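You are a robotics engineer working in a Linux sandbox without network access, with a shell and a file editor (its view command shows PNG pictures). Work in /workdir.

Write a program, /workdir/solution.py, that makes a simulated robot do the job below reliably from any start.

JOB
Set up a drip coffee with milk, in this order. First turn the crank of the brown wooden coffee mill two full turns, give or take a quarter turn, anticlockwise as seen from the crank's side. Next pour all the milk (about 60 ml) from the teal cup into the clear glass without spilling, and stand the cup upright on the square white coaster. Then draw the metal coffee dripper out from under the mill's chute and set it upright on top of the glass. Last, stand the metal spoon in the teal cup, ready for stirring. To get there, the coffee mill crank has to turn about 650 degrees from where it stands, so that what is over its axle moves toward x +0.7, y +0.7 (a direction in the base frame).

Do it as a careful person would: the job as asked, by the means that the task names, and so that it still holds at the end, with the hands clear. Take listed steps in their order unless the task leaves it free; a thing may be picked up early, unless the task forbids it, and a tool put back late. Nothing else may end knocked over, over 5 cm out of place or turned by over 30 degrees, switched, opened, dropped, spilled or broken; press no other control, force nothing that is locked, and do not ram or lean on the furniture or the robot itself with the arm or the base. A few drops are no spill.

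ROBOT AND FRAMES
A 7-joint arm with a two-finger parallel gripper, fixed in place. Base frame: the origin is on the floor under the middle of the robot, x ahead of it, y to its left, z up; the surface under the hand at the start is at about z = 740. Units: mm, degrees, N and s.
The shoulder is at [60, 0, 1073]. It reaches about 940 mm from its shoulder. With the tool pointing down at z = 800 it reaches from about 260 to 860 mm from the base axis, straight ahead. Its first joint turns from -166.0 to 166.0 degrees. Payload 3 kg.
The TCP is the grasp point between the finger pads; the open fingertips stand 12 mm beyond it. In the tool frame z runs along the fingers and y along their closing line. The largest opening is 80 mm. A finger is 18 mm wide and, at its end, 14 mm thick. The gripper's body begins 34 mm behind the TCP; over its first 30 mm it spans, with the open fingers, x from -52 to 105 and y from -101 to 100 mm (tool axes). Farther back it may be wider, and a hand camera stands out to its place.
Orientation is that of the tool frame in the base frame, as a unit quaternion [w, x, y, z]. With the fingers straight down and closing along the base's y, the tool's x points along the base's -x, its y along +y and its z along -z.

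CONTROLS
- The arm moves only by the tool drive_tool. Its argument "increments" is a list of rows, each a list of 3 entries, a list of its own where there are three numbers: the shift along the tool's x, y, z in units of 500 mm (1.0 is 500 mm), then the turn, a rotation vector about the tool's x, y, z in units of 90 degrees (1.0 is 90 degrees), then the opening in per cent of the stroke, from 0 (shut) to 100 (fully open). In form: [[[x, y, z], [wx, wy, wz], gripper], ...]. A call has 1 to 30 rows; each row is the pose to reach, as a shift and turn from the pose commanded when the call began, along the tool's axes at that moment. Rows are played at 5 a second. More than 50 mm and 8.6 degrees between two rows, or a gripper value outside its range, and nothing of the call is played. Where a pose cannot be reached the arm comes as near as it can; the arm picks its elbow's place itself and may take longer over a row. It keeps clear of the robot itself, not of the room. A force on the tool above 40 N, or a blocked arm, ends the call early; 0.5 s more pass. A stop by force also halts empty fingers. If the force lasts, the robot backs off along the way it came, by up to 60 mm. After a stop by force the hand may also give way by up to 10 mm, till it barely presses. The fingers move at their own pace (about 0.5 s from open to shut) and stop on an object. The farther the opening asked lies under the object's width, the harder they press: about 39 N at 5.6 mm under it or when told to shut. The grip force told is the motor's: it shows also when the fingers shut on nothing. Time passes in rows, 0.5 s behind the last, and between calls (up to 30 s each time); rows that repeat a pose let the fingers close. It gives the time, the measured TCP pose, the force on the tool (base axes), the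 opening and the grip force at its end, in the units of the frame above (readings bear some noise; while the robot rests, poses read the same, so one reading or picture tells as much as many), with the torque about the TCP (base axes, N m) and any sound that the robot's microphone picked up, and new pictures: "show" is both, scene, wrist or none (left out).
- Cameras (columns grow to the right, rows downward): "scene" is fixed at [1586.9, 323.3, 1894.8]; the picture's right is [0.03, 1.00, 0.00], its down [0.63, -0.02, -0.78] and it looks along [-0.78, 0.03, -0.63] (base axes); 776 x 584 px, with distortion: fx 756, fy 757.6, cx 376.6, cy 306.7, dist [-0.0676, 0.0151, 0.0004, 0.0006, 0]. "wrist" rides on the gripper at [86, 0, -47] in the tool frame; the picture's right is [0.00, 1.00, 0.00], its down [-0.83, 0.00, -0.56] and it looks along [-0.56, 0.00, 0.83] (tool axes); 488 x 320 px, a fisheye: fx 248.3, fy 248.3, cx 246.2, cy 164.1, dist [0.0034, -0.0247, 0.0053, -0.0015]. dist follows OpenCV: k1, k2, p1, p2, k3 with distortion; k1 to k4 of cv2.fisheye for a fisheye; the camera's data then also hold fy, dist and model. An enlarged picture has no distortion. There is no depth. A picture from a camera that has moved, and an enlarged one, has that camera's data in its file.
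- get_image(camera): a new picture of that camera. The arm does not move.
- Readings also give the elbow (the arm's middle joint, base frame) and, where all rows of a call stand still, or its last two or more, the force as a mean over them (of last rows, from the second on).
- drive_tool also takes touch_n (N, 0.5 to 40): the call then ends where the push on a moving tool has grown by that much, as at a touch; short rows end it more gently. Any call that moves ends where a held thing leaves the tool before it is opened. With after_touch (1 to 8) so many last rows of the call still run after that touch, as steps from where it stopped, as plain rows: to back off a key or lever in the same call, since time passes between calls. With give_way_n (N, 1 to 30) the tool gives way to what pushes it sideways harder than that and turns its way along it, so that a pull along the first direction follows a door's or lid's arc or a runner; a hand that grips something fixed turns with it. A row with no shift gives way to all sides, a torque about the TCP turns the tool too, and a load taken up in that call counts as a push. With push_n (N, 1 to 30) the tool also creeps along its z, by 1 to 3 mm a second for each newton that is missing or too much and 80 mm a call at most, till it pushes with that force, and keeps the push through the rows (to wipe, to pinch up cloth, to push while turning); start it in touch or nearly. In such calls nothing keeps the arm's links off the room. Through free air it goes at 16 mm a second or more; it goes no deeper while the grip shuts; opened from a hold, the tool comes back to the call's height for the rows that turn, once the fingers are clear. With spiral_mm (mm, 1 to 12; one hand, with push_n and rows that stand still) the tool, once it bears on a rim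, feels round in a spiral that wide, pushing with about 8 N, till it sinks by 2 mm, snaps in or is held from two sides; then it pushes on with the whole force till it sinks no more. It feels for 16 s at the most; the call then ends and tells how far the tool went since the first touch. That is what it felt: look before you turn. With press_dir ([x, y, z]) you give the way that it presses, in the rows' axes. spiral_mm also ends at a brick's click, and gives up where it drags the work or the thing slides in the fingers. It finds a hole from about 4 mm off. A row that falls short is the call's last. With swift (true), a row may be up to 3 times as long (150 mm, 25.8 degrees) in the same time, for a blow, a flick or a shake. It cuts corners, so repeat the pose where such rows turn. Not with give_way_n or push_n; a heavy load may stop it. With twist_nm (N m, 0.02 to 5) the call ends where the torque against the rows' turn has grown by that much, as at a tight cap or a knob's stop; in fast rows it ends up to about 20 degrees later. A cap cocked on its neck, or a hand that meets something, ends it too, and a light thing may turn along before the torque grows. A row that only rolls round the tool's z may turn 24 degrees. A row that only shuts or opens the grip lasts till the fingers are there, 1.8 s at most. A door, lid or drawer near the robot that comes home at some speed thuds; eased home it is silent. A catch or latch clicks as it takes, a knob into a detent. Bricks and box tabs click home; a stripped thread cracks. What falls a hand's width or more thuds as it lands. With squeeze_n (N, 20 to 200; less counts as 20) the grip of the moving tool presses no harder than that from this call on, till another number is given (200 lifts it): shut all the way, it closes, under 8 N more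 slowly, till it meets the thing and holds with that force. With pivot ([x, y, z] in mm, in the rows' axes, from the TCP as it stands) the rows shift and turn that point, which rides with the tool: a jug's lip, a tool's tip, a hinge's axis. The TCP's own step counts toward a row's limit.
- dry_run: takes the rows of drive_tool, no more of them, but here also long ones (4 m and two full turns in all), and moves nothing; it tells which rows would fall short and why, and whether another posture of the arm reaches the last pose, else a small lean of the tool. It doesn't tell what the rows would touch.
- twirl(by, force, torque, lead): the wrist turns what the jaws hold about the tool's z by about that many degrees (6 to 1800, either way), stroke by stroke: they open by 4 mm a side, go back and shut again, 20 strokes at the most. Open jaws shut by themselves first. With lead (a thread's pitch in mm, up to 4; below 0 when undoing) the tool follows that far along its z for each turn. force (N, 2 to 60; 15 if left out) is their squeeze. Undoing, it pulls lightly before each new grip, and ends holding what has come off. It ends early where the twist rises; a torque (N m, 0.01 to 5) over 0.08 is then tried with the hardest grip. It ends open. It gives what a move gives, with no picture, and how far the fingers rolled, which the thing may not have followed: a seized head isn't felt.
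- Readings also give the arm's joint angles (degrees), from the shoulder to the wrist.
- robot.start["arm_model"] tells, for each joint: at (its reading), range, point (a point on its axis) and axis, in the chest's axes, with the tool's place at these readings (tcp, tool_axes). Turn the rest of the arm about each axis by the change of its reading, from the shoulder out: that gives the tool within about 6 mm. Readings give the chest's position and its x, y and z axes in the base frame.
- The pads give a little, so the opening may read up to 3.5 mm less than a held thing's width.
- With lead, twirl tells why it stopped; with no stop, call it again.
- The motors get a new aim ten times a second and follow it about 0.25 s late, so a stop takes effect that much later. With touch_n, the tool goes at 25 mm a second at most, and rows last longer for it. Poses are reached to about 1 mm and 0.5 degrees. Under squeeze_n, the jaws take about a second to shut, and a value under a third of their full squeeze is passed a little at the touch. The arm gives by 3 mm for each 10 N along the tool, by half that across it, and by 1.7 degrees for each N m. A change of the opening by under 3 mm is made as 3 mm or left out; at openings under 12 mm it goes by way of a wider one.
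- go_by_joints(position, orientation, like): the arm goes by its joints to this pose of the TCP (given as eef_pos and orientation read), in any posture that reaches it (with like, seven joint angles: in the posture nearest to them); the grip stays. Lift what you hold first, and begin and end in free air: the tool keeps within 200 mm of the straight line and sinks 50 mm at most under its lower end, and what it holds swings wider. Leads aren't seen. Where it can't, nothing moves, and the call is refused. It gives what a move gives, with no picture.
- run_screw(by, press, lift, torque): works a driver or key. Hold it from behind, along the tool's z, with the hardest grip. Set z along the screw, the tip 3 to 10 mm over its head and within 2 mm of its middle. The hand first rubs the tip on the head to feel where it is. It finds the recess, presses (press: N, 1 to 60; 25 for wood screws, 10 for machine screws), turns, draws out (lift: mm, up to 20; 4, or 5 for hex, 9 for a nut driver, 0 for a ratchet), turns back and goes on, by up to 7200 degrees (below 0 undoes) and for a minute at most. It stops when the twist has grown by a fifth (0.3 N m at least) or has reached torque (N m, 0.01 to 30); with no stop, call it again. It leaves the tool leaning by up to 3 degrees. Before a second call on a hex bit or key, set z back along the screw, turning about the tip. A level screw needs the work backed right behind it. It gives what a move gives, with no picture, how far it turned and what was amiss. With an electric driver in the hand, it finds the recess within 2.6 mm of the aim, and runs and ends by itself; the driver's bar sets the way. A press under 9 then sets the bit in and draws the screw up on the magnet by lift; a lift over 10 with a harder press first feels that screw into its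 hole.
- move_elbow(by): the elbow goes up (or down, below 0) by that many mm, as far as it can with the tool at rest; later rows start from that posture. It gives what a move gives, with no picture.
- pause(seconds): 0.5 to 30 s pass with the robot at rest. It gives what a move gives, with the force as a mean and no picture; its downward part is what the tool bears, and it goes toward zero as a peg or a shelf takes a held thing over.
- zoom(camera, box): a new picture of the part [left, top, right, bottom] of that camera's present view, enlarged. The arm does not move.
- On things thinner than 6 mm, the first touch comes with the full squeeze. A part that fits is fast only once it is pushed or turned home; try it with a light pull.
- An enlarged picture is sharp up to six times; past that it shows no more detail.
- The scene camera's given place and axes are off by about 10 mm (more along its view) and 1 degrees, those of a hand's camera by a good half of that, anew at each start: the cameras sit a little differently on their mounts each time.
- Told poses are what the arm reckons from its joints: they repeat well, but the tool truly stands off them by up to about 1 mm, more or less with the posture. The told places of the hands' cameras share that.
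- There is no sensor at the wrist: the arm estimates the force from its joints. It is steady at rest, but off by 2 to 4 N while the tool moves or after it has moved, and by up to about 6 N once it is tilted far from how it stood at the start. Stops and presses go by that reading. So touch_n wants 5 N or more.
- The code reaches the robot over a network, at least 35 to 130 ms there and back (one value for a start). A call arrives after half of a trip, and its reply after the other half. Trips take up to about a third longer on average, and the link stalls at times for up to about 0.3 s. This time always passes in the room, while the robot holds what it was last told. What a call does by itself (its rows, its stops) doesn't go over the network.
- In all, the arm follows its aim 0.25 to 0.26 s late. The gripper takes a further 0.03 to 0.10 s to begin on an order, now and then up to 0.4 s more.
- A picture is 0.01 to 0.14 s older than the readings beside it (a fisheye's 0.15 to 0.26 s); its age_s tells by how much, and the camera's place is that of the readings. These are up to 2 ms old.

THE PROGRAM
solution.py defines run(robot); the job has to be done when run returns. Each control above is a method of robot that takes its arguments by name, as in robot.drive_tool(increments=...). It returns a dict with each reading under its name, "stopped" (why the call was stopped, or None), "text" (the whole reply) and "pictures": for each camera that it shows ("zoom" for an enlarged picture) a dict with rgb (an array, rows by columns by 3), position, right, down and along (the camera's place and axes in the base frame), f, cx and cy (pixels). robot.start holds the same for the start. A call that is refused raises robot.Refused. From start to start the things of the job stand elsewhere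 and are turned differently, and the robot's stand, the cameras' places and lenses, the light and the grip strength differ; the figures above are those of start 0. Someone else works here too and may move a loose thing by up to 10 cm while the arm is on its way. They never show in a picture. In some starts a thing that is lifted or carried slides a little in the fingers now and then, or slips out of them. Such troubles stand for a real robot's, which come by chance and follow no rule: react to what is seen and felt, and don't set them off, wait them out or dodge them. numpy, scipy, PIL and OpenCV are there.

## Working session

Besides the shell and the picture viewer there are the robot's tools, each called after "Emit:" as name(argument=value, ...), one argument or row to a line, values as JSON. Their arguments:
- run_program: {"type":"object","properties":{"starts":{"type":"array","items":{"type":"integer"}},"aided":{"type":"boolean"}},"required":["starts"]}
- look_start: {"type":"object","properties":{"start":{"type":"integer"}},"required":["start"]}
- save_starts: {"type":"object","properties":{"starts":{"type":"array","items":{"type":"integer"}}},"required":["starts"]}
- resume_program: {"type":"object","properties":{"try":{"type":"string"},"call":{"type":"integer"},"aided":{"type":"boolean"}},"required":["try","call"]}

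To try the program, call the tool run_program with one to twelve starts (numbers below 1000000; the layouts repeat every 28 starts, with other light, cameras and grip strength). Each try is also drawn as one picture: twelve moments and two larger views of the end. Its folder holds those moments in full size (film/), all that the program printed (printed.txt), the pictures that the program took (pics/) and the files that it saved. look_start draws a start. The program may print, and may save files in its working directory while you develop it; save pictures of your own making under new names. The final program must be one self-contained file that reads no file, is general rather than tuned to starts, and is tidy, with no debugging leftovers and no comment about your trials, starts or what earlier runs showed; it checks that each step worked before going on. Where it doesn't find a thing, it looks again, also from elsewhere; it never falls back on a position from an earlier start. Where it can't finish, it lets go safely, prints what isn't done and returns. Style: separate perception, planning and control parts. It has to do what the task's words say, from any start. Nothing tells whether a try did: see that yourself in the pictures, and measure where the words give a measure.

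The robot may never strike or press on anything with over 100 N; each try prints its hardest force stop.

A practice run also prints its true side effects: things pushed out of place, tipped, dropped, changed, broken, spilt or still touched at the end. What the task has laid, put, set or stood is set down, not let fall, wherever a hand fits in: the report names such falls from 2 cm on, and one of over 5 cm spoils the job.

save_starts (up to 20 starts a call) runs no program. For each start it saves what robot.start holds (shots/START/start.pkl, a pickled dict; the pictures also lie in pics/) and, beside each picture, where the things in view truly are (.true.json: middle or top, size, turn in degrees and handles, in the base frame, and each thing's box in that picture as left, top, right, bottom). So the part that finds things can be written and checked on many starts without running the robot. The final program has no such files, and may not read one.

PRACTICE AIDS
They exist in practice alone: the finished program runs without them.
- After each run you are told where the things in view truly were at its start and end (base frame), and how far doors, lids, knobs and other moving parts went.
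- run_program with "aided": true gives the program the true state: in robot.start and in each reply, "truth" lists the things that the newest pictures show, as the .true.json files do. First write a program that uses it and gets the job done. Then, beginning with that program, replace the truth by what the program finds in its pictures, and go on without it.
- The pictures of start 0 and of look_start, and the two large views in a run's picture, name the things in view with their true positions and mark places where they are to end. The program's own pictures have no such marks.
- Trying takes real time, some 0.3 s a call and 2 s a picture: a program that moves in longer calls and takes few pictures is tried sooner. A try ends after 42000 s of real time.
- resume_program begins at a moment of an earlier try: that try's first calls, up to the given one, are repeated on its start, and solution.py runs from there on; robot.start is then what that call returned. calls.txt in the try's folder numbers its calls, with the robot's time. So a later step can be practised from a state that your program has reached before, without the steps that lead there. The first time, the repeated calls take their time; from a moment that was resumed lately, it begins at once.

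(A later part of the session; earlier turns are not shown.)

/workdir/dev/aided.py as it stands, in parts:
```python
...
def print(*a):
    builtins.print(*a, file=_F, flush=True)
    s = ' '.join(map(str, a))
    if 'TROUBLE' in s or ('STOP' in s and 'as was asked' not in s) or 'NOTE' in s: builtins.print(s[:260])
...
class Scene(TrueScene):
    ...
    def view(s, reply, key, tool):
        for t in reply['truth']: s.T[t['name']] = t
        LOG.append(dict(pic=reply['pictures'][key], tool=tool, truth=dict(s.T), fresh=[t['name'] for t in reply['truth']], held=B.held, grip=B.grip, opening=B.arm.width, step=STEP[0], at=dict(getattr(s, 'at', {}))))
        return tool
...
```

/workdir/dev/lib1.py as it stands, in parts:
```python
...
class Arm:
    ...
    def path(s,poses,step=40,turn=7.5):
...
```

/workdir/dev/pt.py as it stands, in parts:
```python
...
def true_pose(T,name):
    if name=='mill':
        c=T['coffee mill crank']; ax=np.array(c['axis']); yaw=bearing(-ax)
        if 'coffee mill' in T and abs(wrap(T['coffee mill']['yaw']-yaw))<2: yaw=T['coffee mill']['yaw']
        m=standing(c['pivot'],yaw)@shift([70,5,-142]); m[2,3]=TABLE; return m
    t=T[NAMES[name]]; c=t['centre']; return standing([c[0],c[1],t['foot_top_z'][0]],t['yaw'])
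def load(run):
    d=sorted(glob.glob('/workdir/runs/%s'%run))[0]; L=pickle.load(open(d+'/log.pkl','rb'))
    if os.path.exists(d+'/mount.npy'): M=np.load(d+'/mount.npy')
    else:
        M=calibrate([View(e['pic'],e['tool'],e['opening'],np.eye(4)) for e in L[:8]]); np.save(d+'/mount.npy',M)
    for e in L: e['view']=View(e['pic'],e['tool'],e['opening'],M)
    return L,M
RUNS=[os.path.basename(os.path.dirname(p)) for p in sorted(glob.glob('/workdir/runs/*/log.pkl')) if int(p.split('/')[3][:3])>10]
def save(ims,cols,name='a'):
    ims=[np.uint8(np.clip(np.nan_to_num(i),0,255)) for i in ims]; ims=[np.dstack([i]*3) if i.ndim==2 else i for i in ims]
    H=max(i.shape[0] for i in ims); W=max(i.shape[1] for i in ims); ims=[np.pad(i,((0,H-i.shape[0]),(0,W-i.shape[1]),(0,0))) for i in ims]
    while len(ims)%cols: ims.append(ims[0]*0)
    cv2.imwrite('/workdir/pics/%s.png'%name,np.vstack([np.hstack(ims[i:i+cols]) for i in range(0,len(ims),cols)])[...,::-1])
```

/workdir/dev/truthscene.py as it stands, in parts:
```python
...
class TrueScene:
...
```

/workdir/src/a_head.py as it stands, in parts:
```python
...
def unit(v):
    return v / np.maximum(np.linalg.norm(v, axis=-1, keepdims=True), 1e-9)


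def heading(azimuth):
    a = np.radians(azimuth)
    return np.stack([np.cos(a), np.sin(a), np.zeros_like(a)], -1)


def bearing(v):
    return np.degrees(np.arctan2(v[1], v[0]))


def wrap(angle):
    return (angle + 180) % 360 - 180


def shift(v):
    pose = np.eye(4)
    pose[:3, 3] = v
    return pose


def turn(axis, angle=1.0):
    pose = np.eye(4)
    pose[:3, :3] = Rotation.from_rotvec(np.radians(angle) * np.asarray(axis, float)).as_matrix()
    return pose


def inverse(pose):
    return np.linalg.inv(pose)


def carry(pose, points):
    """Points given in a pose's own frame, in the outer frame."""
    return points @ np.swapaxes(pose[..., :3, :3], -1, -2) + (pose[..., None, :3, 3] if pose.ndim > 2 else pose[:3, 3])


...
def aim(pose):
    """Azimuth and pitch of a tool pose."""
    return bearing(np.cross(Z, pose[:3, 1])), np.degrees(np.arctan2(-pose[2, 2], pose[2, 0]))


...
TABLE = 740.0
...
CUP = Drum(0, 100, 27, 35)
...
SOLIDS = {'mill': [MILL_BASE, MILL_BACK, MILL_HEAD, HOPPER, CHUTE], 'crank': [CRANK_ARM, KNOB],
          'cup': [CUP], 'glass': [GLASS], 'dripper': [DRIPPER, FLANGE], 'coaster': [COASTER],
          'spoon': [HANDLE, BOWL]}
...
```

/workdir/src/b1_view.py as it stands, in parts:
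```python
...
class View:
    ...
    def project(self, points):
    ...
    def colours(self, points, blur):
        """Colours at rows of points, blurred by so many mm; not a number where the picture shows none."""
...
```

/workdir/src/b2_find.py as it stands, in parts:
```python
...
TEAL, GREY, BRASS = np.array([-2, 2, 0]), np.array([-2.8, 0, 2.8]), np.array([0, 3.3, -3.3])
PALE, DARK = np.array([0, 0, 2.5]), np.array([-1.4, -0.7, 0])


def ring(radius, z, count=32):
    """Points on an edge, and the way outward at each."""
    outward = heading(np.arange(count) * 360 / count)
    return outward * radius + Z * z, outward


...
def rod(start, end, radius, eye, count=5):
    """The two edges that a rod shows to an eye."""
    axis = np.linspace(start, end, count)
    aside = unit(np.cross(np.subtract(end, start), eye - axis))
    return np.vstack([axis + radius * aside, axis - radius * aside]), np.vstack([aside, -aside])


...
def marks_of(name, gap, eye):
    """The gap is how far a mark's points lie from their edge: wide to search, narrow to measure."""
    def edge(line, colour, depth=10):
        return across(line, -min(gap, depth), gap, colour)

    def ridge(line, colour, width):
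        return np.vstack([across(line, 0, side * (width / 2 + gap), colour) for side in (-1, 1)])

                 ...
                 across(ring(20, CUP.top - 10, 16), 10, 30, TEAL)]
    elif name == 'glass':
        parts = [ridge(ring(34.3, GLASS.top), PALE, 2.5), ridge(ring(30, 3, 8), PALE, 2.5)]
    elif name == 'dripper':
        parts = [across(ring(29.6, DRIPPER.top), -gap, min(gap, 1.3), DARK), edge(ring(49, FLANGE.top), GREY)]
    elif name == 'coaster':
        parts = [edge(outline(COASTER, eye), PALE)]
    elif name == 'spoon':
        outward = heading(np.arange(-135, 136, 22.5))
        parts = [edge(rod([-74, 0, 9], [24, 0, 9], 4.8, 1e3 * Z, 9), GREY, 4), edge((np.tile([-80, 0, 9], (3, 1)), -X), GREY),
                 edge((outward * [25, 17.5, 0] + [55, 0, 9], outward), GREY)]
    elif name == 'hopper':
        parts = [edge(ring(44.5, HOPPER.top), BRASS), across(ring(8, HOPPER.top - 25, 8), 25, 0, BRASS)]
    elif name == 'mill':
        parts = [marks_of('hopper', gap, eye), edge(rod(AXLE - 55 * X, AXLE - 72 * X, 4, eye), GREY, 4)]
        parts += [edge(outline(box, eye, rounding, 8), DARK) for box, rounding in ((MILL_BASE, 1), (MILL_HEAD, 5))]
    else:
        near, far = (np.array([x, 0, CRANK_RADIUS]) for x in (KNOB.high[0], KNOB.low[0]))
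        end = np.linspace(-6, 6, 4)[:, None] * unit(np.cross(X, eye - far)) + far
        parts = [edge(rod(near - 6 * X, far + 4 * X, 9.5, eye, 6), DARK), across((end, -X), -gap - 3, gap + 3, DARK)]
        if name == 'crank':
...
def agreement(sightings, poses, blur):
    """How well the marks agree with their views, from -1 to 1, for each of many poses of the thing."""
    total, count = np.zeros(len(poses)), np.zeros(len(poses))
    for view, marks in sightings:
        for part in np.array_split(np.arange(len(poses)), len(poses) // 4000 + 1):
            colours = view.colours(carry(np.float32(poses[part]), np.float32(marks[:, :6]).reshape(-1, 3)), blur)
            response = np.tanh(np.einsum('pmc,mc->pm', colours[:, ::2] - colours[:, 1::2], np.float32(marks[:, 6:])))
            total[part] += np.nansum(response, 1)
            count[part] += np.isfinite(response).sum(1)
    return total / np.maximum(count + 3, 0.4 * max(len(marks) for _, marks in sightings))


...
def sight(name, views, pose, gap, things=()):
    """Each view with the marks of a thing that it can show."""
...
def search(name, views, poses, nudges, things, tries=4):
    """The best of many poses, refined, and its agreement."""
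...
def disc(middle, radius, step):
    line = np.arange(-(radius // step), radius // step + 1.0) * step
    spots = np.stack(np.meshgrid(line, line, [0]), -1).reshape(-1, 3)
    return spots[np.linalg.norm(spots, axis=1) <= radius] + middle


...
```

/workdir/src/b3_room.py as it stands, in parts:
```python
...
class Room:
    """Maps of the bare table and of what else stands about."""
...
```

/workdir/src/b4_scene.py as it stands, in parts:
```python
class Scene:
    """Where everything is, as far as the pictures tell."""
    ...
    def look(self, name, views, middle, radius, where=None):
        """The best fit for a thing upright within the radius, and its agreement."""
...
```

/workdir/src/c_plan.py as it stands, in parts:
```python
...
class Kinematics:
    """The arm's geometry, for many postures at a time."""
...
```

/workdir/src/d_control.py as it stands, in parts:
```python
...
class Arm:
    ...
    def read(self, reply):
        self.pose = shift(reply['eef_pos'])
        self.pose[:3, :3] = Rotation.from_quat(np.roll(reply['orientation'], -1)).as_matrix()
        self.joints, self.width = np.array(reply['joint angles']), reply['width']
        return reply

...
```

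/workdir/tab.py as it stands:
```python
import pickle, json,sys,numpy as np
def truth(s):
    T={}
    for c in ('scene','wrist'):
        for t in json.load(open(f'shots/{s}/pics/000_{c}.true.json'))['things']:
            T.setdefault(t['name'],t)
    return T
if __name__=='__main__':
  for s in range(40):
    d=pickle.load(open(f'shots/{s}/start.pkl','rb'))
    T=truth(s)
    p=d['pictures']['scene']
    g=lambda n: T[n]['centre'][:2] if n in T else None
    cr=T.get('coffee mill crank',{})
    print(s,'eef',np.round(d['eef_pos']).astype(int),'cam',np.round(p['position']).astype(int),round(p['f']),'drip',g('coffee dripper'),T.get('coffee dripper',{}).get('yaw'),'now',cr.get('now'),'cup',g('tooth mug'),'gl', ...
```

View /workdir/pics/a.png

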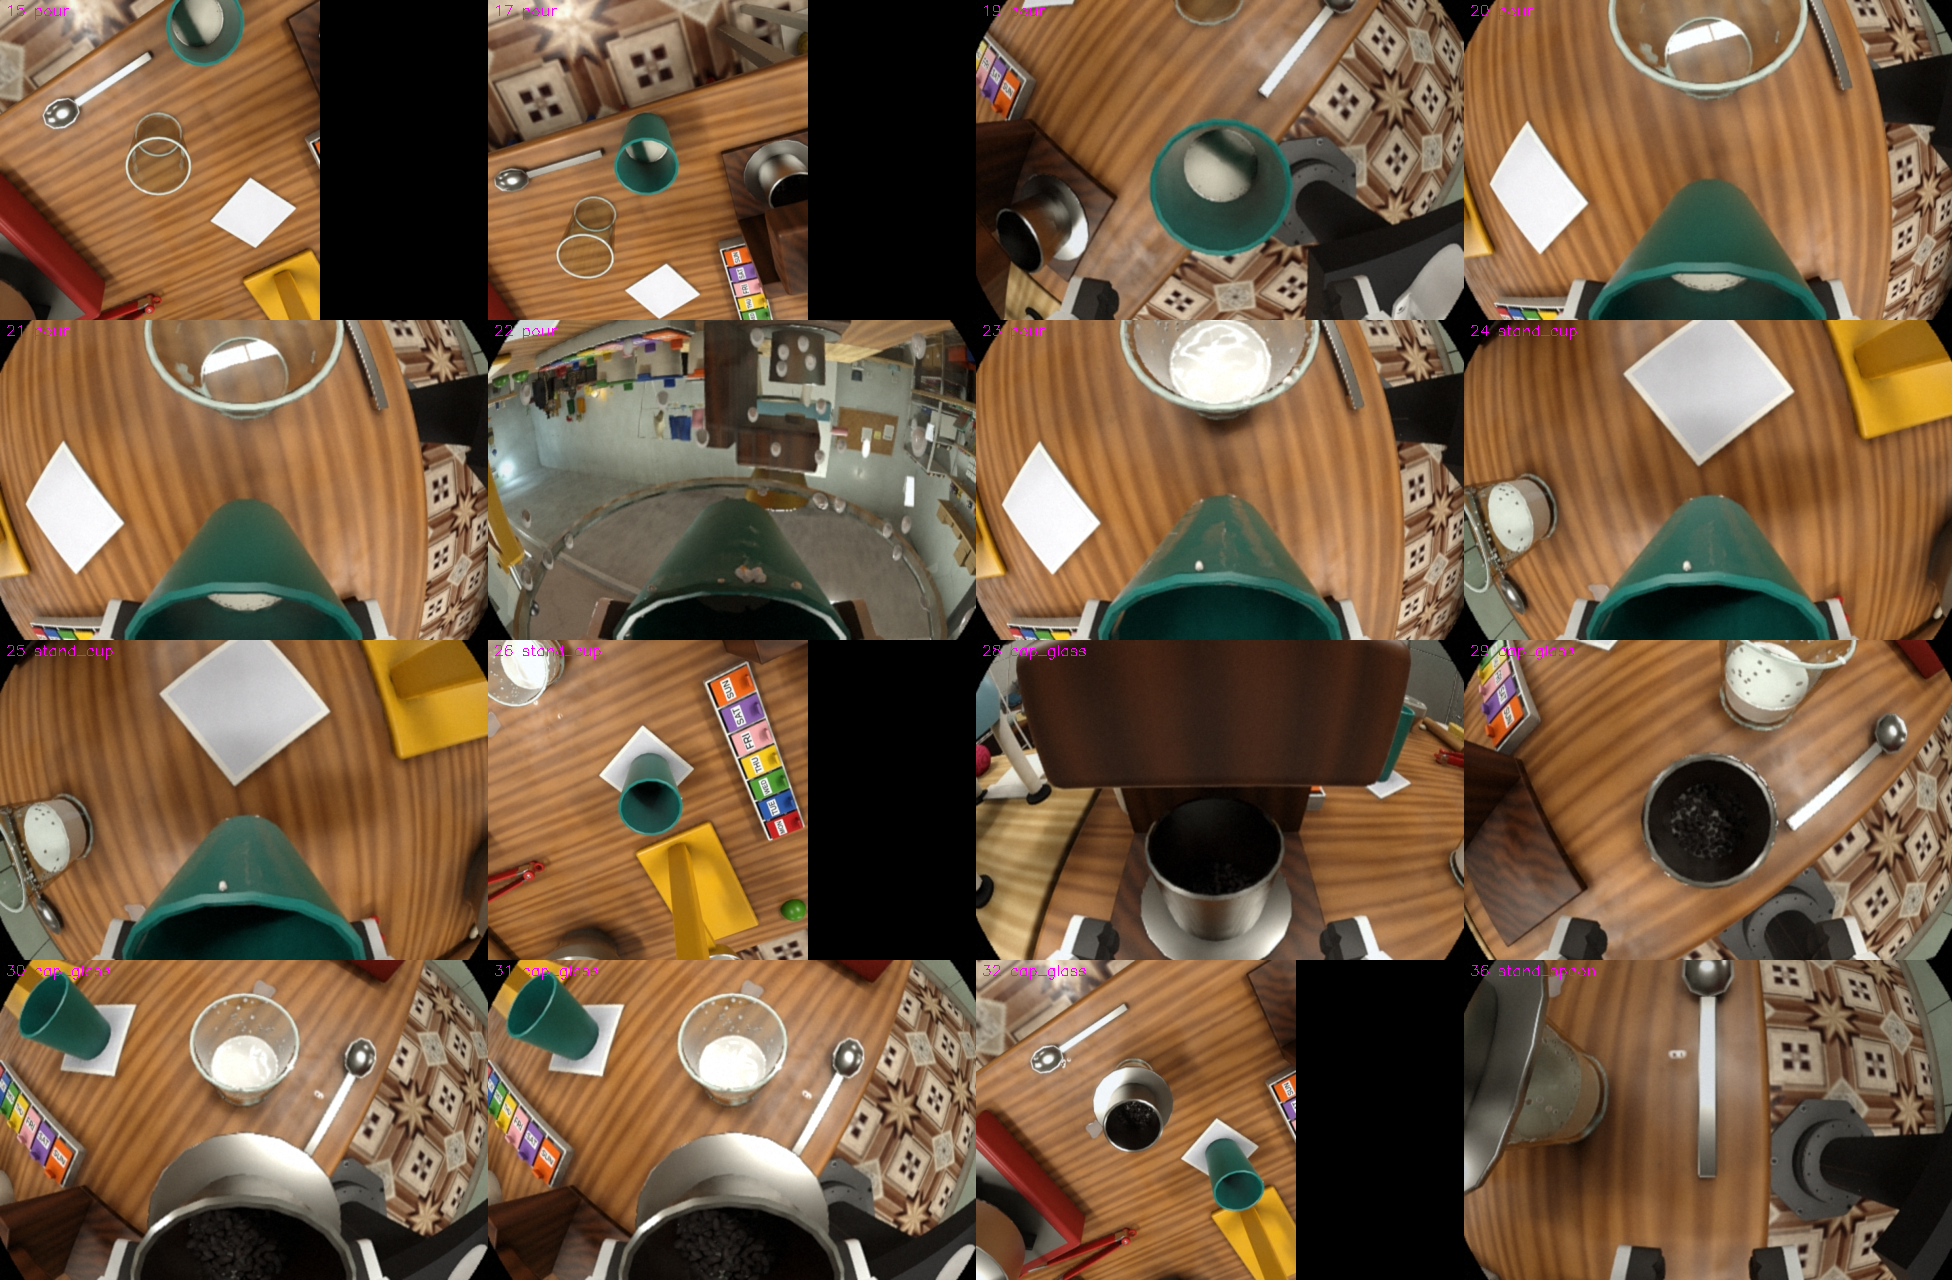

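```bash
cd /workdir; grep -h "NOTE" runs/0*/dev.txt runs/0*/printed.txt 2>/dev/null | sort | uniq | cut -c1-200 | head -30
cat > dev/t11.py <<'E'
exec(open('/workdir/dev/pt.py').read())
for r in RUNS:
    L,M=load(r)
    if len(L)<34: continue
    out=[]
    for name,idx in (('cup',[17,18]),('cup',[26,27]),('glass',[15,16]),('glass',[30])):
        P=true_pose(L[idx[-1]]['truth'],name); cs=[]
        for i in idx:
            v=L[i]['view']; pts=disc(8*Z,20,4); eye=carry(inverse(P),v.eye)
            top=SOLIDS[name][0].top
            th=pts+(eye-pts)*((top-8)/(eye[2]-8)); ok=np.hypot(th[:,0],th[:,1])<28 if name=='cup' else np.ones(len(pts),bool)
            if ok.any(): cs.append(np.exp(v.colours(carry(P,pts[ok])[None],1)[0])-10)
        cs=np.concatenate(cs) if cs else np.zeros((1,3))
        m=cs.min(1)
        out.append('%s n%d min%s'%(name[0],len(cs),np.nanpercentile(m,[20,50,80]).round().astype(int)))
    around=np.concatenate([carry(true_pose(L[18]['truth'],n),ring(70,0)[0]) for n in ('cup','glass')])[None]
    wood=np.exp(np.nanmedian(np.concatenate([e['view'].colours(around,3)[0] for e in L[:8]]),0))-10
    print(r,wood.round(),' | '.join(out))
E
python dev/t11.py
```

```text
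011_start6 [180. 126.  80.] c n78 min[153 201 221] | c n52 min[ 2  3 17] | g n162 min[51 69 80] | g n81 min[212 229 243]
012_start0 [154. 108.  70.] c n70 min[ 36 139 168] | c n65 min[ 2  3 20] | g n162 min[45 60 72] | g n81 min[226 240 246]
012_start1 [212. 141.  90.] c n81 min[ 98 187 215] | c n78 min[ 3  5 27] | g n162 min[52 76 84] | g n81 min[220 236 254]
013_start10 [164. 116.  71.] c n76 min[ 50 173 204] | c n75 min[ 6 39 59] | g n162 min[42 52 63] | g n81 min[ 93 186 197]
013_start2 [172. 116.  68.] c n75 min[163 194 213] | c n24 min[ 2 21 30] | g n162 min[41 60 71] | g n81 min[217 244 255]
013_start3 [154. 103.  58.] c n85 min[128 167 183] | c n55 min[ 2  3 28] | g n162 min[38 60 67] | g n81 min[177 204 218]
013_start32 [152. 105.  69.] c n81 min[139 176 193] | c n80 min[ 2  3 22] | g n162 min[43 63 69] | g n81 min[182 220 230]
013_start7 [163. 120.  79.] c n83 min[ 55 173 201] | c n86 min[ 3  4 25] | g n162 min[48 74 86] | g n81 min[184 210 222]
```

```bash
cd /workdir; cat > dev/t12.py <<'E'
exec(open('/workdir/dev/pt.py').read())
for r in RUNS:
    L,M=load(r); S=Scene(); S.at,d=pickle.load(open('/tmp/scene_%s.pkl'%r,'rb')); S.room=Room.__new__(Room); S.room.__dict__=d
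    out=[]
    for idx in ([8,9,10],[12,13,14],[12,13],[13,14]):
        if max(idx)>=len(L): continue
        e=L[idx[-1]]; S.at=dict(e['at']); G=true_pose(e['truth'],'dripper')
        P,s=S.look('dripper',[L[i]['view'] for i in idx],G[:3,3]+[20,-15,0],120,S.room.near_table)
        out.append('%.1f:%.2f'%(np.linalg.norm((P-G)[:3,3]),s))
    print(r,out)
E
python dev/t12.py
```

```text
011_start6 ['1.8:0.63', '1.4:0.67', '1.1:0.66', '1.7:0.64']
012_start0 ['2.0:0.63', '1.8:0.68', '1.5:0.68', '2.2:0.67']
012_start1 ['1.2:0.66', '1.2:0.70', '1.4:0.62', '1.5:0.73']
012_start4 ['1.1:0.66', '0.9:0.64', '0.8:0.60', '1.4:0.70']
013_start10 ['1.3:0.66', '1.5:0.68', '1.3:0.68', '2.2:0.67']
013_start2 ['0.9:0.66', '0.5:0.66', '0.4:0.64', '1.1:0.68']
013_start3 ['0.6:0.60', '1.2:0.60', '2.1:0.59', '1.5:0.70']
013_start32 ['0.1:0.61', '0.5:0.62', '0.9:0.58', '0.8:0.70']
013_start5 ['2.3:0.55', '2.9:0.55', '2.6:0.50', '4.2:0.64']
013_start7 ['1.5:0.52', '1.5:0.56', '0.8:0.64', '2.5:0.48']
```

```bash
cd /workdir; cp -r src /tmp/src_backup_1; python - <<'E'
import re
p='src/b2_find.py'; s=open(p).read()
s=s.replace('''PALE, DARK = np.array([0, 0, 2.5]), np.array([-1.4, -0.7, 0])
''','''PALE, DARK = np.array([0, 0, 2.5]), np.array([-1.4, -0.7, 0])
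UNLIKE = np.zeros(3)    # for bright metal that may mirror anything: any difference agrees
''')
s=s.replace('''    elif name == 'hopper':
''','''    elif name == 'held spoon':
        outward = heading(np.r_[90:161:10, -160:-89:10])
        parts = [edge(rod([-35, 0, 9], [28, 0, 9], 4.8, 1e3 * Z, 6), UNLIKE, 4),
                 edge((outward * [25, 17.5, 0] + [55, 0, 9], outward), UNLIKE)]
    elif name == 'handle':
        parts = [ridge(rod(-15 * Z, 38 * Z, 0, eye, 10), UNLIKE, 10)]
    elif name == 'hopper':
''')
s=s.replace('''            response = np.tanh(np.einsum('pmc,mc->pm', colours[:, ::2] - colours[:, 1::2], np.float32(marks[:, 6:])))
''','''            more, weights = colours[:, ::2] - colours[:, 1::2], np.float32(marks[:, 6:])
            response = np.tanh(np.einsum('pmc,mc->pm', more, weights) if weights.any() else np.abs(more).mean(-1) * 1.5)
''')
open(p,'w').write(s)
E
cat > dev/t13.py <<'E'
exec(open('/workdir/dev/pt.py').read())
def spoon_grip(view, grip):
    def for_spoon(moves): return [grip @ move @ inverse(grip) for move in moves]
    pitch=aim(grip)[1]
    held=view.tool@inverse(grip); pad=grip[:3,3]
    def swing(a): return shift(pad)@turn(Y,a)@shift(-pad)
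    moves=[shift([x,0,z])@swing(a) for x in range(-21,22,3) for z in (-3,0,3) for a in range(-10,41,2)]
    return search('held spoon',[view],held@np.array(moves),lambda size:[shift(size*X),swing(size/2),shift(size*X)@swing(-size),shift(size*Y/2)],[],3)
ims=[]
for r in RUNS:
    L,M=load(r)
    for i,e in enumerate(L):
        if e['held']!='spoon' or e['opening']<3: continue
        v=e['view']; t=time.time(); P,s=spoon_grip(v,e['grip']); N=e['tool']@inverse(e['grip']); T=e['truth']['spoon']; c=np.array(T['centre'])
        D=inverse(N)@P
        print(r,i,'score %.2f'%s,'fit',carry(D,5*Z)-5*Z,'swing %.1f'%np.degrees(-np.arcsin(D[2,0])),'true',carry(inverse(N),c)-5*Z,T.get('tilt'),'%.1fs'%(time.time()-t))
        im=v.rgb.copy()
        for p in v.project(carry(P,marks_of('held spoon',0,1e3*Z)[:,:3])): cv2.circle(im,np.int32(np.round(p)),1,(255,0,255),-1)
        if i%2: ims.append(im[:,124:364])
save(ims,6)
for r in RUNS:
    L,M=load(r)
    for tag,idx in (('empty',[26,27]),('with',[len(L)-2,len(L)-1])):
        if len(L)<40 or L[idx[0]]['held']: continue
        G=true_pose(L[idx[-1]]['truth'],'cup'); views=[L[i]['view'] for i in idx]
        poses=np.array([G@turn(Z,a)@shift([29,0,100])@turn(Y,lean) for a in range(0,360,4) for lean in range(8,37,4)])
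        t=time.time()
        sc=np.array([agreement(sight('handle',views,p,2),p[None],1)[0] for p in poses]); b=poses[sc.argmax()]
        T=L[idx[-1]]['truth']['spoon']
        print(r,tag,'%.2f'%sc.max(),'az %.0f'%bearing(b[:3,2]),'true az %.0f'%bearing(np.array(T['centre'])-G[:3,3]),T.get('tilt'),'%.1fs'%(time.time()-t))
E
python dev/t13.py
```

```text
011_start6 37 score 0.61 fit [  9.79  -0.5  -15.28] swing 13.2 true [ 0.05 -0.07 -3.4 ] 3 0.1s
011_start6 38 score 0.59 fit [  9.7   -0.38 -14.9 ] swing 12.9 true [ 0.05 -0.07 -3.4 ] 3 0.1s
012_start0 37 score 0.50 fit [ 12.34  -1.5  -15.42] swing 16.5 true [-0.98 -0.05 -4.11] 3 0.1s
012_start0 38 score 0.47 fit [ 0.78 -1.75 -1.17] swing 1.0 true [-0.98 -0.05 -4.01] 3 0.1s
012_start1 38 score 0.56 fit [-2.02 -0.62  3.06] swing -2.6 true [ 0.81 -0.51 -5.67] 5 0.1s
012_start1 39 score 0.55 fit [-2.16 -0.25 -0.99] swing -1.7 true [ 0.81 -0.51 -5.77] 5 0.1s
013_start2 38 score 0.50 fit [-3.19  0.25  4.86] swing -1.6 true [-0.31  0.21  0.2 ] 0 0.1s
013_start2 39 score 0.48 fit [-3.37  0.25  5.29] swing -2.0 true [-0.34  0.11  0.2 ] 0 0.1s
013_start3 37 score 0.48 fit [23.22 -1.75  2.51] swing -2.5 true [-0.63  0.38 -5.21] 4 0.1s
013_start3 38 score 0.50 fit [22.91 -0.63 18.44] swing -15.4 true [-0.63  0.38 -5.11] 4 0.1s
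013_start7 37 score 0.46 fit [ 4.48 -1.12 -5.14] swing 6.5 true [ 0.11 -0.33 -0.1 ] 0 0.1s
013_start7 38 score 0.46 fit [ 4.48 -1.   -5.13] swing 6.5 true [ 0.11 -0.33 -0.1 ] 0 0.1s
011_start6 empty 0.69 az -138 true az -118 0 0.6s
011_start6 with 0.70 az -130 true az 104 62 0.6s
012_start0 empty 0.76 az -125 true az -118 0 0.6s
012_start0 with 0.83 az -121 true az 118 62 0.6s
012_start1 empty 0.71 az 132 true az 151 0 0.6s
012_start1 with 0.74 az 152 true az -103 62 0.6s
013_start2 empty 0.74 az -177 true az -145 0 0.6s
013_start2 with 0.71 az -130 true az -47 62 0.6s
013_start3 empty 0.74 az -124 true az -133 0 0.6s
013_start3 with 0.75 az -149 true az 133 62 0.6s
013_start32 empty 0.80 az 139 true az 178 0 0.5s
013_start32 with 0.00 az -9 true az -159 0 0.4s
013_start7 empty 0.73 az -128 true az -137 0 0.4s
013_start7 with 0.78 az -127 true az 149 62 0.4s
```

View /workdir/pics/a.png

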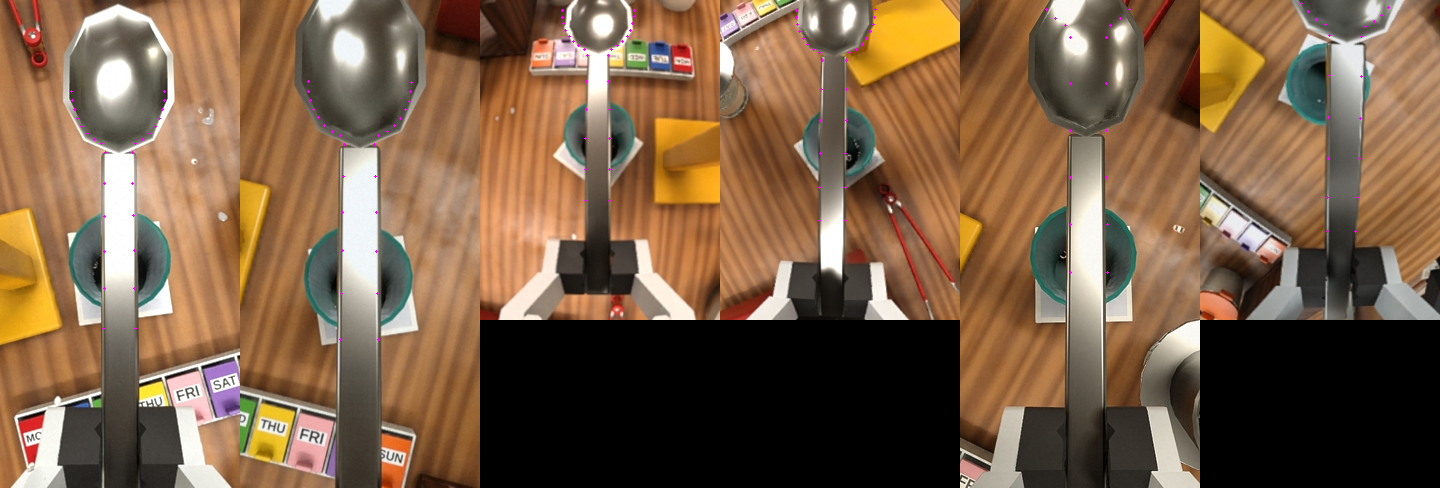

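```bash
cd /workdir; cat > dev/t14.py <<'E'
exec(open('/workdir/dev/pt.py').read())
ims=[]
for r in RUNS:
    L,M=load(r)
    if len(L)<40 or r=='013_start32': continue
    for e in L[-2:]:
        v=e['view']; G=true_pose(e['truth'],'cup'); c=np.int32(v.project(carry(G,90*Z)))
        im=np.pad(v.rgb,((150,150),(150,150),(0,0)))[c[1]+30:c[1]+270,c[0]+30:c[0]+270].copy()
        ims.append(im)
save(ims,6)
E
python dev/t14.py
```

```text
(no output)
```

View /workdir/pics/a.png

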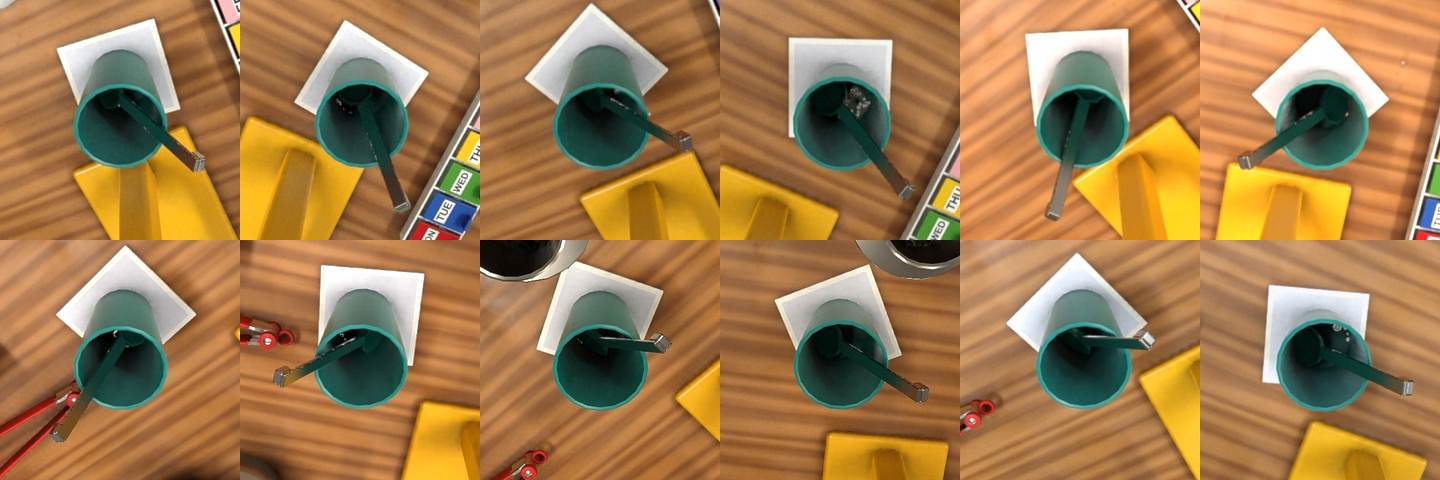

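```bash
cd /workdir; cp /tmp/src_backup_1/b2_find.py src/b2_find.py; python - <<'E'
p='src/b2_find.py'; s=open(p).read()
s=s.replace('''        outward = heading(np.arange(-135, 136, 22.5))
''','''        outward = heading(np.r_[-162:163:18])
''').replace("edge((outward * [25, 17.5, 0] + [55, 0, 9], outward), GREY)]","edge((outward * [24.3, 17, 0] + [55, 0, 9], outward), GREY)]")
open(p,'w').write(s)
E
cat > dev/t13.py <<'E'
exec(open('/workdir/dev/pt.py').read())
def spoon_grip(view, grip):
    pad=grip[:3,3]
    def swing(a): return shift(pad)@turn(Y,a)@shift(-pad)
    poses=view.tool@inverse(grip)@np.array([swing(a) for a in range(-10,41)])
    return search('spoon',[view],poses,lambda size:[swing(size),shift(size*Y/2)],[],3)
ims=[]
for r in RUNS:
    L,M=load(r)
    for i,e in enumerate(L):
        if e['held']!='spoon' or e['opening']<3: continue
        v=e['view']; t=time.time(); P,s=spoon_grip(v,e['grip']); N=e['tool']@inverse(e['grip']); T=e['truth']['spoon']; c=np.array(T['centre'])
        D=inverse(N)@P
        print(r,i,'score %.2f'%s,'fit',carry(D,5*Z)-5*Z,'swing %.1f'%np.degrees(-np.arcsin(D[2,0])),'true',carry(inverse(N),c)-5*Z,T.get('tilt'),'%.1fs'%(time.time()-t))
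        im=v.rgb.copy()
        for p in v.project(carry(N@shift(e['grip'][:3,3])@turn(Y,T.get('tilt',0))@shift(-e['grip'][:3,3]),marks_of('spoon',0,1e3*Z)[:,:3])): cv2.circle(im,np.int32(np.round(p)),1,(255,0,255),-1)
        if i%2: ims.append(im[:,124:364])
save(ims,6)
def handle(G,views):
    poses=np.array([G@turn(Z,a)@shift([29,0,CUP.top])@turn(Y,lean) for a in range(0,360,3) for lean in range(8,37,4)])
    axis=carry(poses,np.outer(np.arange(0,41,4),Z)); R=[]
    for view in views:
        aside=9*unit(np.cross(poses[:,None,:3,2],view.eye-axis))
        left,middle,right=(view.colours(axis+side*aside,1)@DARK for side in (-1,0,1))
        R.append(np.tanh(2*(middle-np.maximum(left,right))))
    sc=np.nan_to_num(np.hstack(R)).mean(1); return sc.max(),poses[sc.argmax()]
for r in RUNS:
    L,M=load(r)
    for tag,idx in (('empty',[26,27]),('with',[len(L)-2,len(L)-1])):
        if len(L)<40 or L[idx[0]]['held']: continue
        G=true_pose(L[idx[-1]]['truth'],'cup'); views=[L[i]['view'] for i in idx]
        s,b=handle(G,views); T=L[idx[-1]]['truth']['spoon']
        print(r,tag,'%.2f'%s,'az %.0f'%bearing(b[:3,2]),'true az %.0f'%bearing(np.array(T['centre'])-G[:3,3]),T.get('tilt'))
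E
python dev/t13.py
```

```text
011_start6 37 score 0.55 fit [-0.58 -0.62 -2.43] swing 2.5 true [ 0.05 -0.07 -3.4 ] 3 0.0s
011_start6 38 score 0.54 fit [-0.51 -0.5  -2.19] swing 2.2 true [ 0.05 -0.07 -3.4 ] 3 0.0s
012_start0 37 score 0.55 fit [-0.65 -1.88 -3.15] swing 2.8 true [-0.98 -0.05 -4.11] 3 0.0s
012_start0 38 score 0.52 fit [-0.72 -1.75 -3.44] swing 3.0 true [-0.98 -0.05 -4.01] 3 0.0s
012_start1 38 score 0.38 fit [-0.93 -0.62 -4.29] swing 3.8 true [ 0.81 -0.51 -5.67] 5 0.0s
012_start1 39 score 0.35 fit [-1.07 -0.5  -4.86] swing 4.2 true [ 0.81 -0.51 -5.77] 5 0.0s
013_start2 38 score 0.51 fit [-0.11  0.75 -0.58] swing 0.5 true [-0.31  0.21  0.2 ] 0 0.1s
013_start2 39 score 0.48 fit [-0.11  1.12 -0.58] swing 0.5 true [-0.34  0.11  0.2 ] 0 0.0s
013_start3 37 score 0.63 fit [-1.04 -1.5  -4.12] swing 4.2 true [-0.63  0.38 -5.21] 4 0.0s
013_start3 38 score 0.62 fit [-1.04 -1.25 -4.12] swing 4.2 true [-0.63  0.38 -5.11] 4 0.0s
013_start7 37 score 0.58 fit [-1.12 -1.75 -3.97] swing 5.0 true [ 0.11 -0.33 -0.1 ] 0 0.0s
013_start7 38 score 0.58 fit [-1.18 -1.75 -4.16] swing 5.2 true [ 0.11 -0.33 -0.1 ] 0 0.0s
011_start6 empty 0.43 az -149 true az -118 0
011_start6 with 0.94 az 100 true az 104 62
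012_start0 empty 0.27 az -119 true az -118 0
012_start0 with 0.94 az 121 true az 118 62
012_start1 empty 0.49 az 132 true az 151 0
012_start1 with 0.78 az -105 true az -103 62
013_start2 empty 0.40 az -156 true az -145 0
013_start2 with 0.48 az -40 true az -47 62
013_start3 empty 0.52 az -118 true az -133 0
013_start3 with 0.89 az 130 true az 133 62
013_start32 empty 0.28 az 138 true az 178 0
013_start32 with 0.00 az -9 true az -159 0
013_start7 empty 0.14 az -109 true az -137 0
013_start7 with 0.95 az 147 true az 149 62
```

View /workdir/pics/a.png

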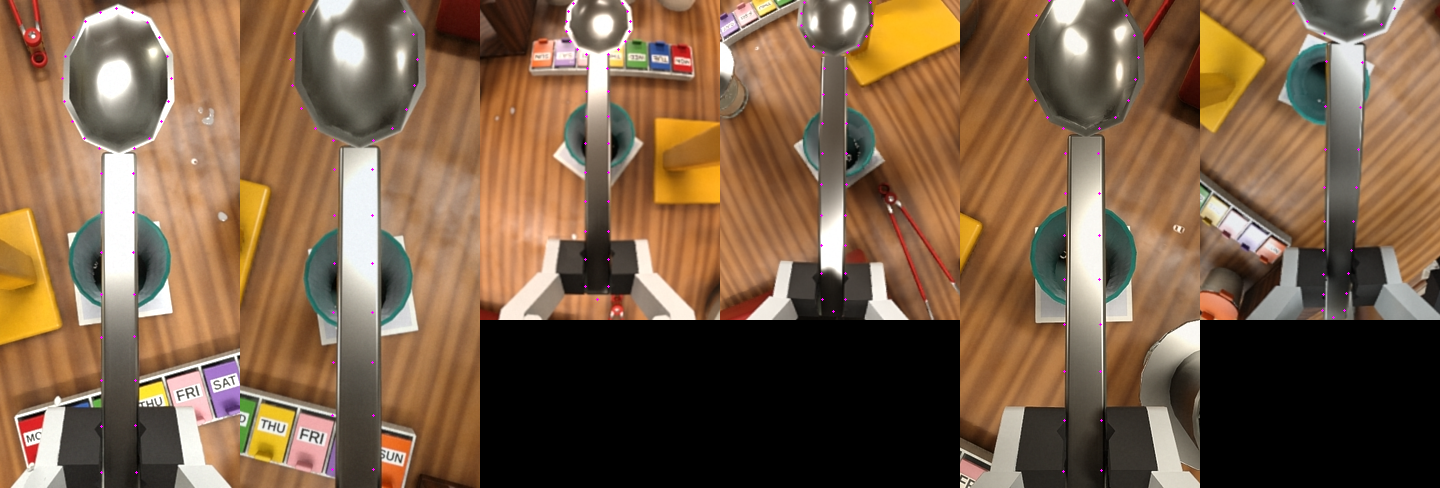

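```bash
cd /workdir; cat > dev/t15.py <<'E'
import sys,time,pickle; sys.path.insert(0,'/workdir')
from tab import truth
for f in ('src/a_head.py','src/c_plan.py','dev/truthscene.py'): exec(open('/workdir/'+f).read())
np.set_printoptions(suppress=True,linewidth=200)
for s in range(28):
    d=pickle.load(open(f'/workdir/shots/{s}/start.pkl','rb')); sc=TrueScene(truth(s)); K=Kinematics(d); sh=K.shoulder
    cam=d['pictures']['scene']; eye,sight=np.array(cam['position']),np.array(cam['along']); aimp=eye+sight*(TABLE+50-eye[2])/sight[2]; mid=bearing(aimp-sh)
    pol=lambda p:'%4d/%3d'%(wrap(bearing(p-sh)-mid),np.linalg.norm((p-sh)[:2]))
    print(s,'sh',carry(inverse(sc.at['mill']),sh).round().astype(int),'mid %4d/%d'%(mid,np.linalg.norm((aimp-sh)[:2])),' '.join(n[:2]+pol(sc.at[n][:3,3]) for n in ('mill','cup','glass','coaster','spoon')),'press',pol(carry(sc.at['mill'],np.array([230,370,0.]))),'tcp',pol(np.array(d['eef_pos'])),int(d['eef_pos'][2]))
E
python dev/t15.py
```

```text
0 sh [ 202 -513  333] mid   65/406 mi   1/551 cu -13/394 gl -27/494 co -21/672 sp -34/409 press  -22/883 tcp   16/470 1089
1 sh [  68 -412  333] mid  -36/309 mi   0/417 cu -34/541 gl -18/383 co -22/618 sp -46/377 press  -20/798 tcp   14/418 1149
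2 sh [ 153 -562  333] mid   48/413 mi  12/582 cu -26/668 gl  -7/652 co -18/781 sp -21/471 press   -7/935 tcp  -52/455 1112
3 sh [  52 -513  333] mid   32/380 mi  18/515 cu -18/640 gl  -6/590 co  -6/714 sp -18/468 press    1/900 tcp  -38/363 1165
4 sh [  18 -362  333] mid  -28/252 mi -13/362 cu -58/542 gl -35/596 co -40/410 sp -65/375 press  -32/762 tcp    1/403 1160
5 sh [ 103 -512  333] mid   44/379 mi  12/522 cu -24/708 gl -10/486 co -10/696 sp -25/443 press   -7/891 tcp  -46/486 1151
6 sh [ 202 -513  333] mid   62/381 mi   3/551 cu -37/508 gl -21/549 co -18/712 sp -31/409 press  -19/883 tcp  -50/351 1131
7 sh [ 253 -463  333] mid   63/390 mi  10/527 cu -26/506 gl  -3/438 co -23/658 sp -26/350 press  -16/832 tcp  -21/428 1117
8 sh [ 103 -512  333] mid   17/607 mi  38/522 cu   2/533 gl  16/619 co   1/681 sp   0/443 press   19/891 tcp  -13/403 1089
9 sh [ 252 -512  333] mid   63/443 mi   7/570 cu -24/549 gl -17/679 co -27/733 sp -25/400 press  -17/882 tcp   28/473 1096
10 sh [ 153 -412  333] mid   52/326 mi  13/439 cu -16/536 gl  -5/415 co -32/531 sp -33/332 press  -12/785 tcp   26/542 1122
11 sh [ 153 -513  333] mid   37/388 mi  24/535 cu -18/591 gl   3/654 co  -7/709 sp -12/423 press    2/886 tcp  -44/361 1108
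12 sh [ 152 -463  333] mid   49/355 mi  13/486 cu -25/461 gl  -7/469 co -27/640 sp -27/377 press   -9/836 tcp   38/408 1145
13 sh [ 103 -512  333] mid   28/414 mi  27/522 cu -13/546 gl   6/599 co  -4/717 sp  -9/444 press    8/891 tcp  -37/497 1103
14 sh [ 152 -463  333] mid   42/366 mi  20/486 cu -24/563 gl  -4/572 co -14/663 sp -20/377 press   -3/836 tcp    1/405 1120
15 sh [ 153 -562  333] mid   59/499 mi   0/582 cu -16/678 gl -18/524 co -26/747 sp -32/471 press  -19/935 tcp   30/385 1070
16 sh [  52 -562  333] mid   39/478 mi  11/564 cu -21/728 gl  -8/572 co  -8/768 sp -23/511 press   -5/949 tcp    6/440 1083
17 sh [ 252 -563  333] mid   70/540 mi  -1/616 cu -37/597 gl -22/642 co -21/763 sp -31/450 press  -24/933 tcp   10/492 1170
18 sh [  53 -463  333] mid   34/438 mi  17/465 cu  -4/631 gl  -4/488 co -19/695 sp -24/427 press   -1/851 tcp   26/527 1091
19 sh [ 153 -413  333] mid   26/565 mi  39/439 cu  16/368 gl   9/584 co  -8/554 sp  -7/332 press   13/786 tcp   -7/353 1103
20 sh [ 103 -512  333] mid   40/461 mi  16/522 cu  -2/628 gl -12/705 co -21/698 sp -21/444 press   -3/891 tcp  -45/430 1067
21 sh [ 103 -563  333] mid   43/432 mi  11/572 cu -25/633 gl  -4/701 co -14/772 sp -22/489 press   -6/941 tcp    9/347 1167
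22 sh [ 103 -512  333] mid   49/427 mi   6/522 cu -29/595 gl -20/514 co -19/716 sp -31/443 press  -13/891 tcp  -22/322 1161
23 sh [ 153 -513  333] mid   57/414 mi   4/535 cu -13/461 gl -27/590 co -16/664 sp -32/423 press  -17/886 tcp   -7/442 1099
24 sh [ 103 -563  333] mid   45/530 mi   9/572 cu  -4/491 gl -16/782 co -26/679 sp -24/488 press   -8/941 tcp  -23/336 1147
25 sh [ 103 -563  333] mid   16/671 mi  38/572 cu   0/650 gl  12/596 co  11/761 sp   4/489 press   20/941 tcp   21/432 1155
26 sh [ 202 -513  333] mid   62/416 mi   4/551 cu -32/657 gl -19/469 co -21/650 sp -31/409 press  -19/883 tcp    5/507 1172
27 sh [ 103 -413  333] mid   49/277 mi   9/425 cu -33/503 gl -21/397 co -13/551 sp -37/357 press  -13/793 tcp    3/522 1074
```

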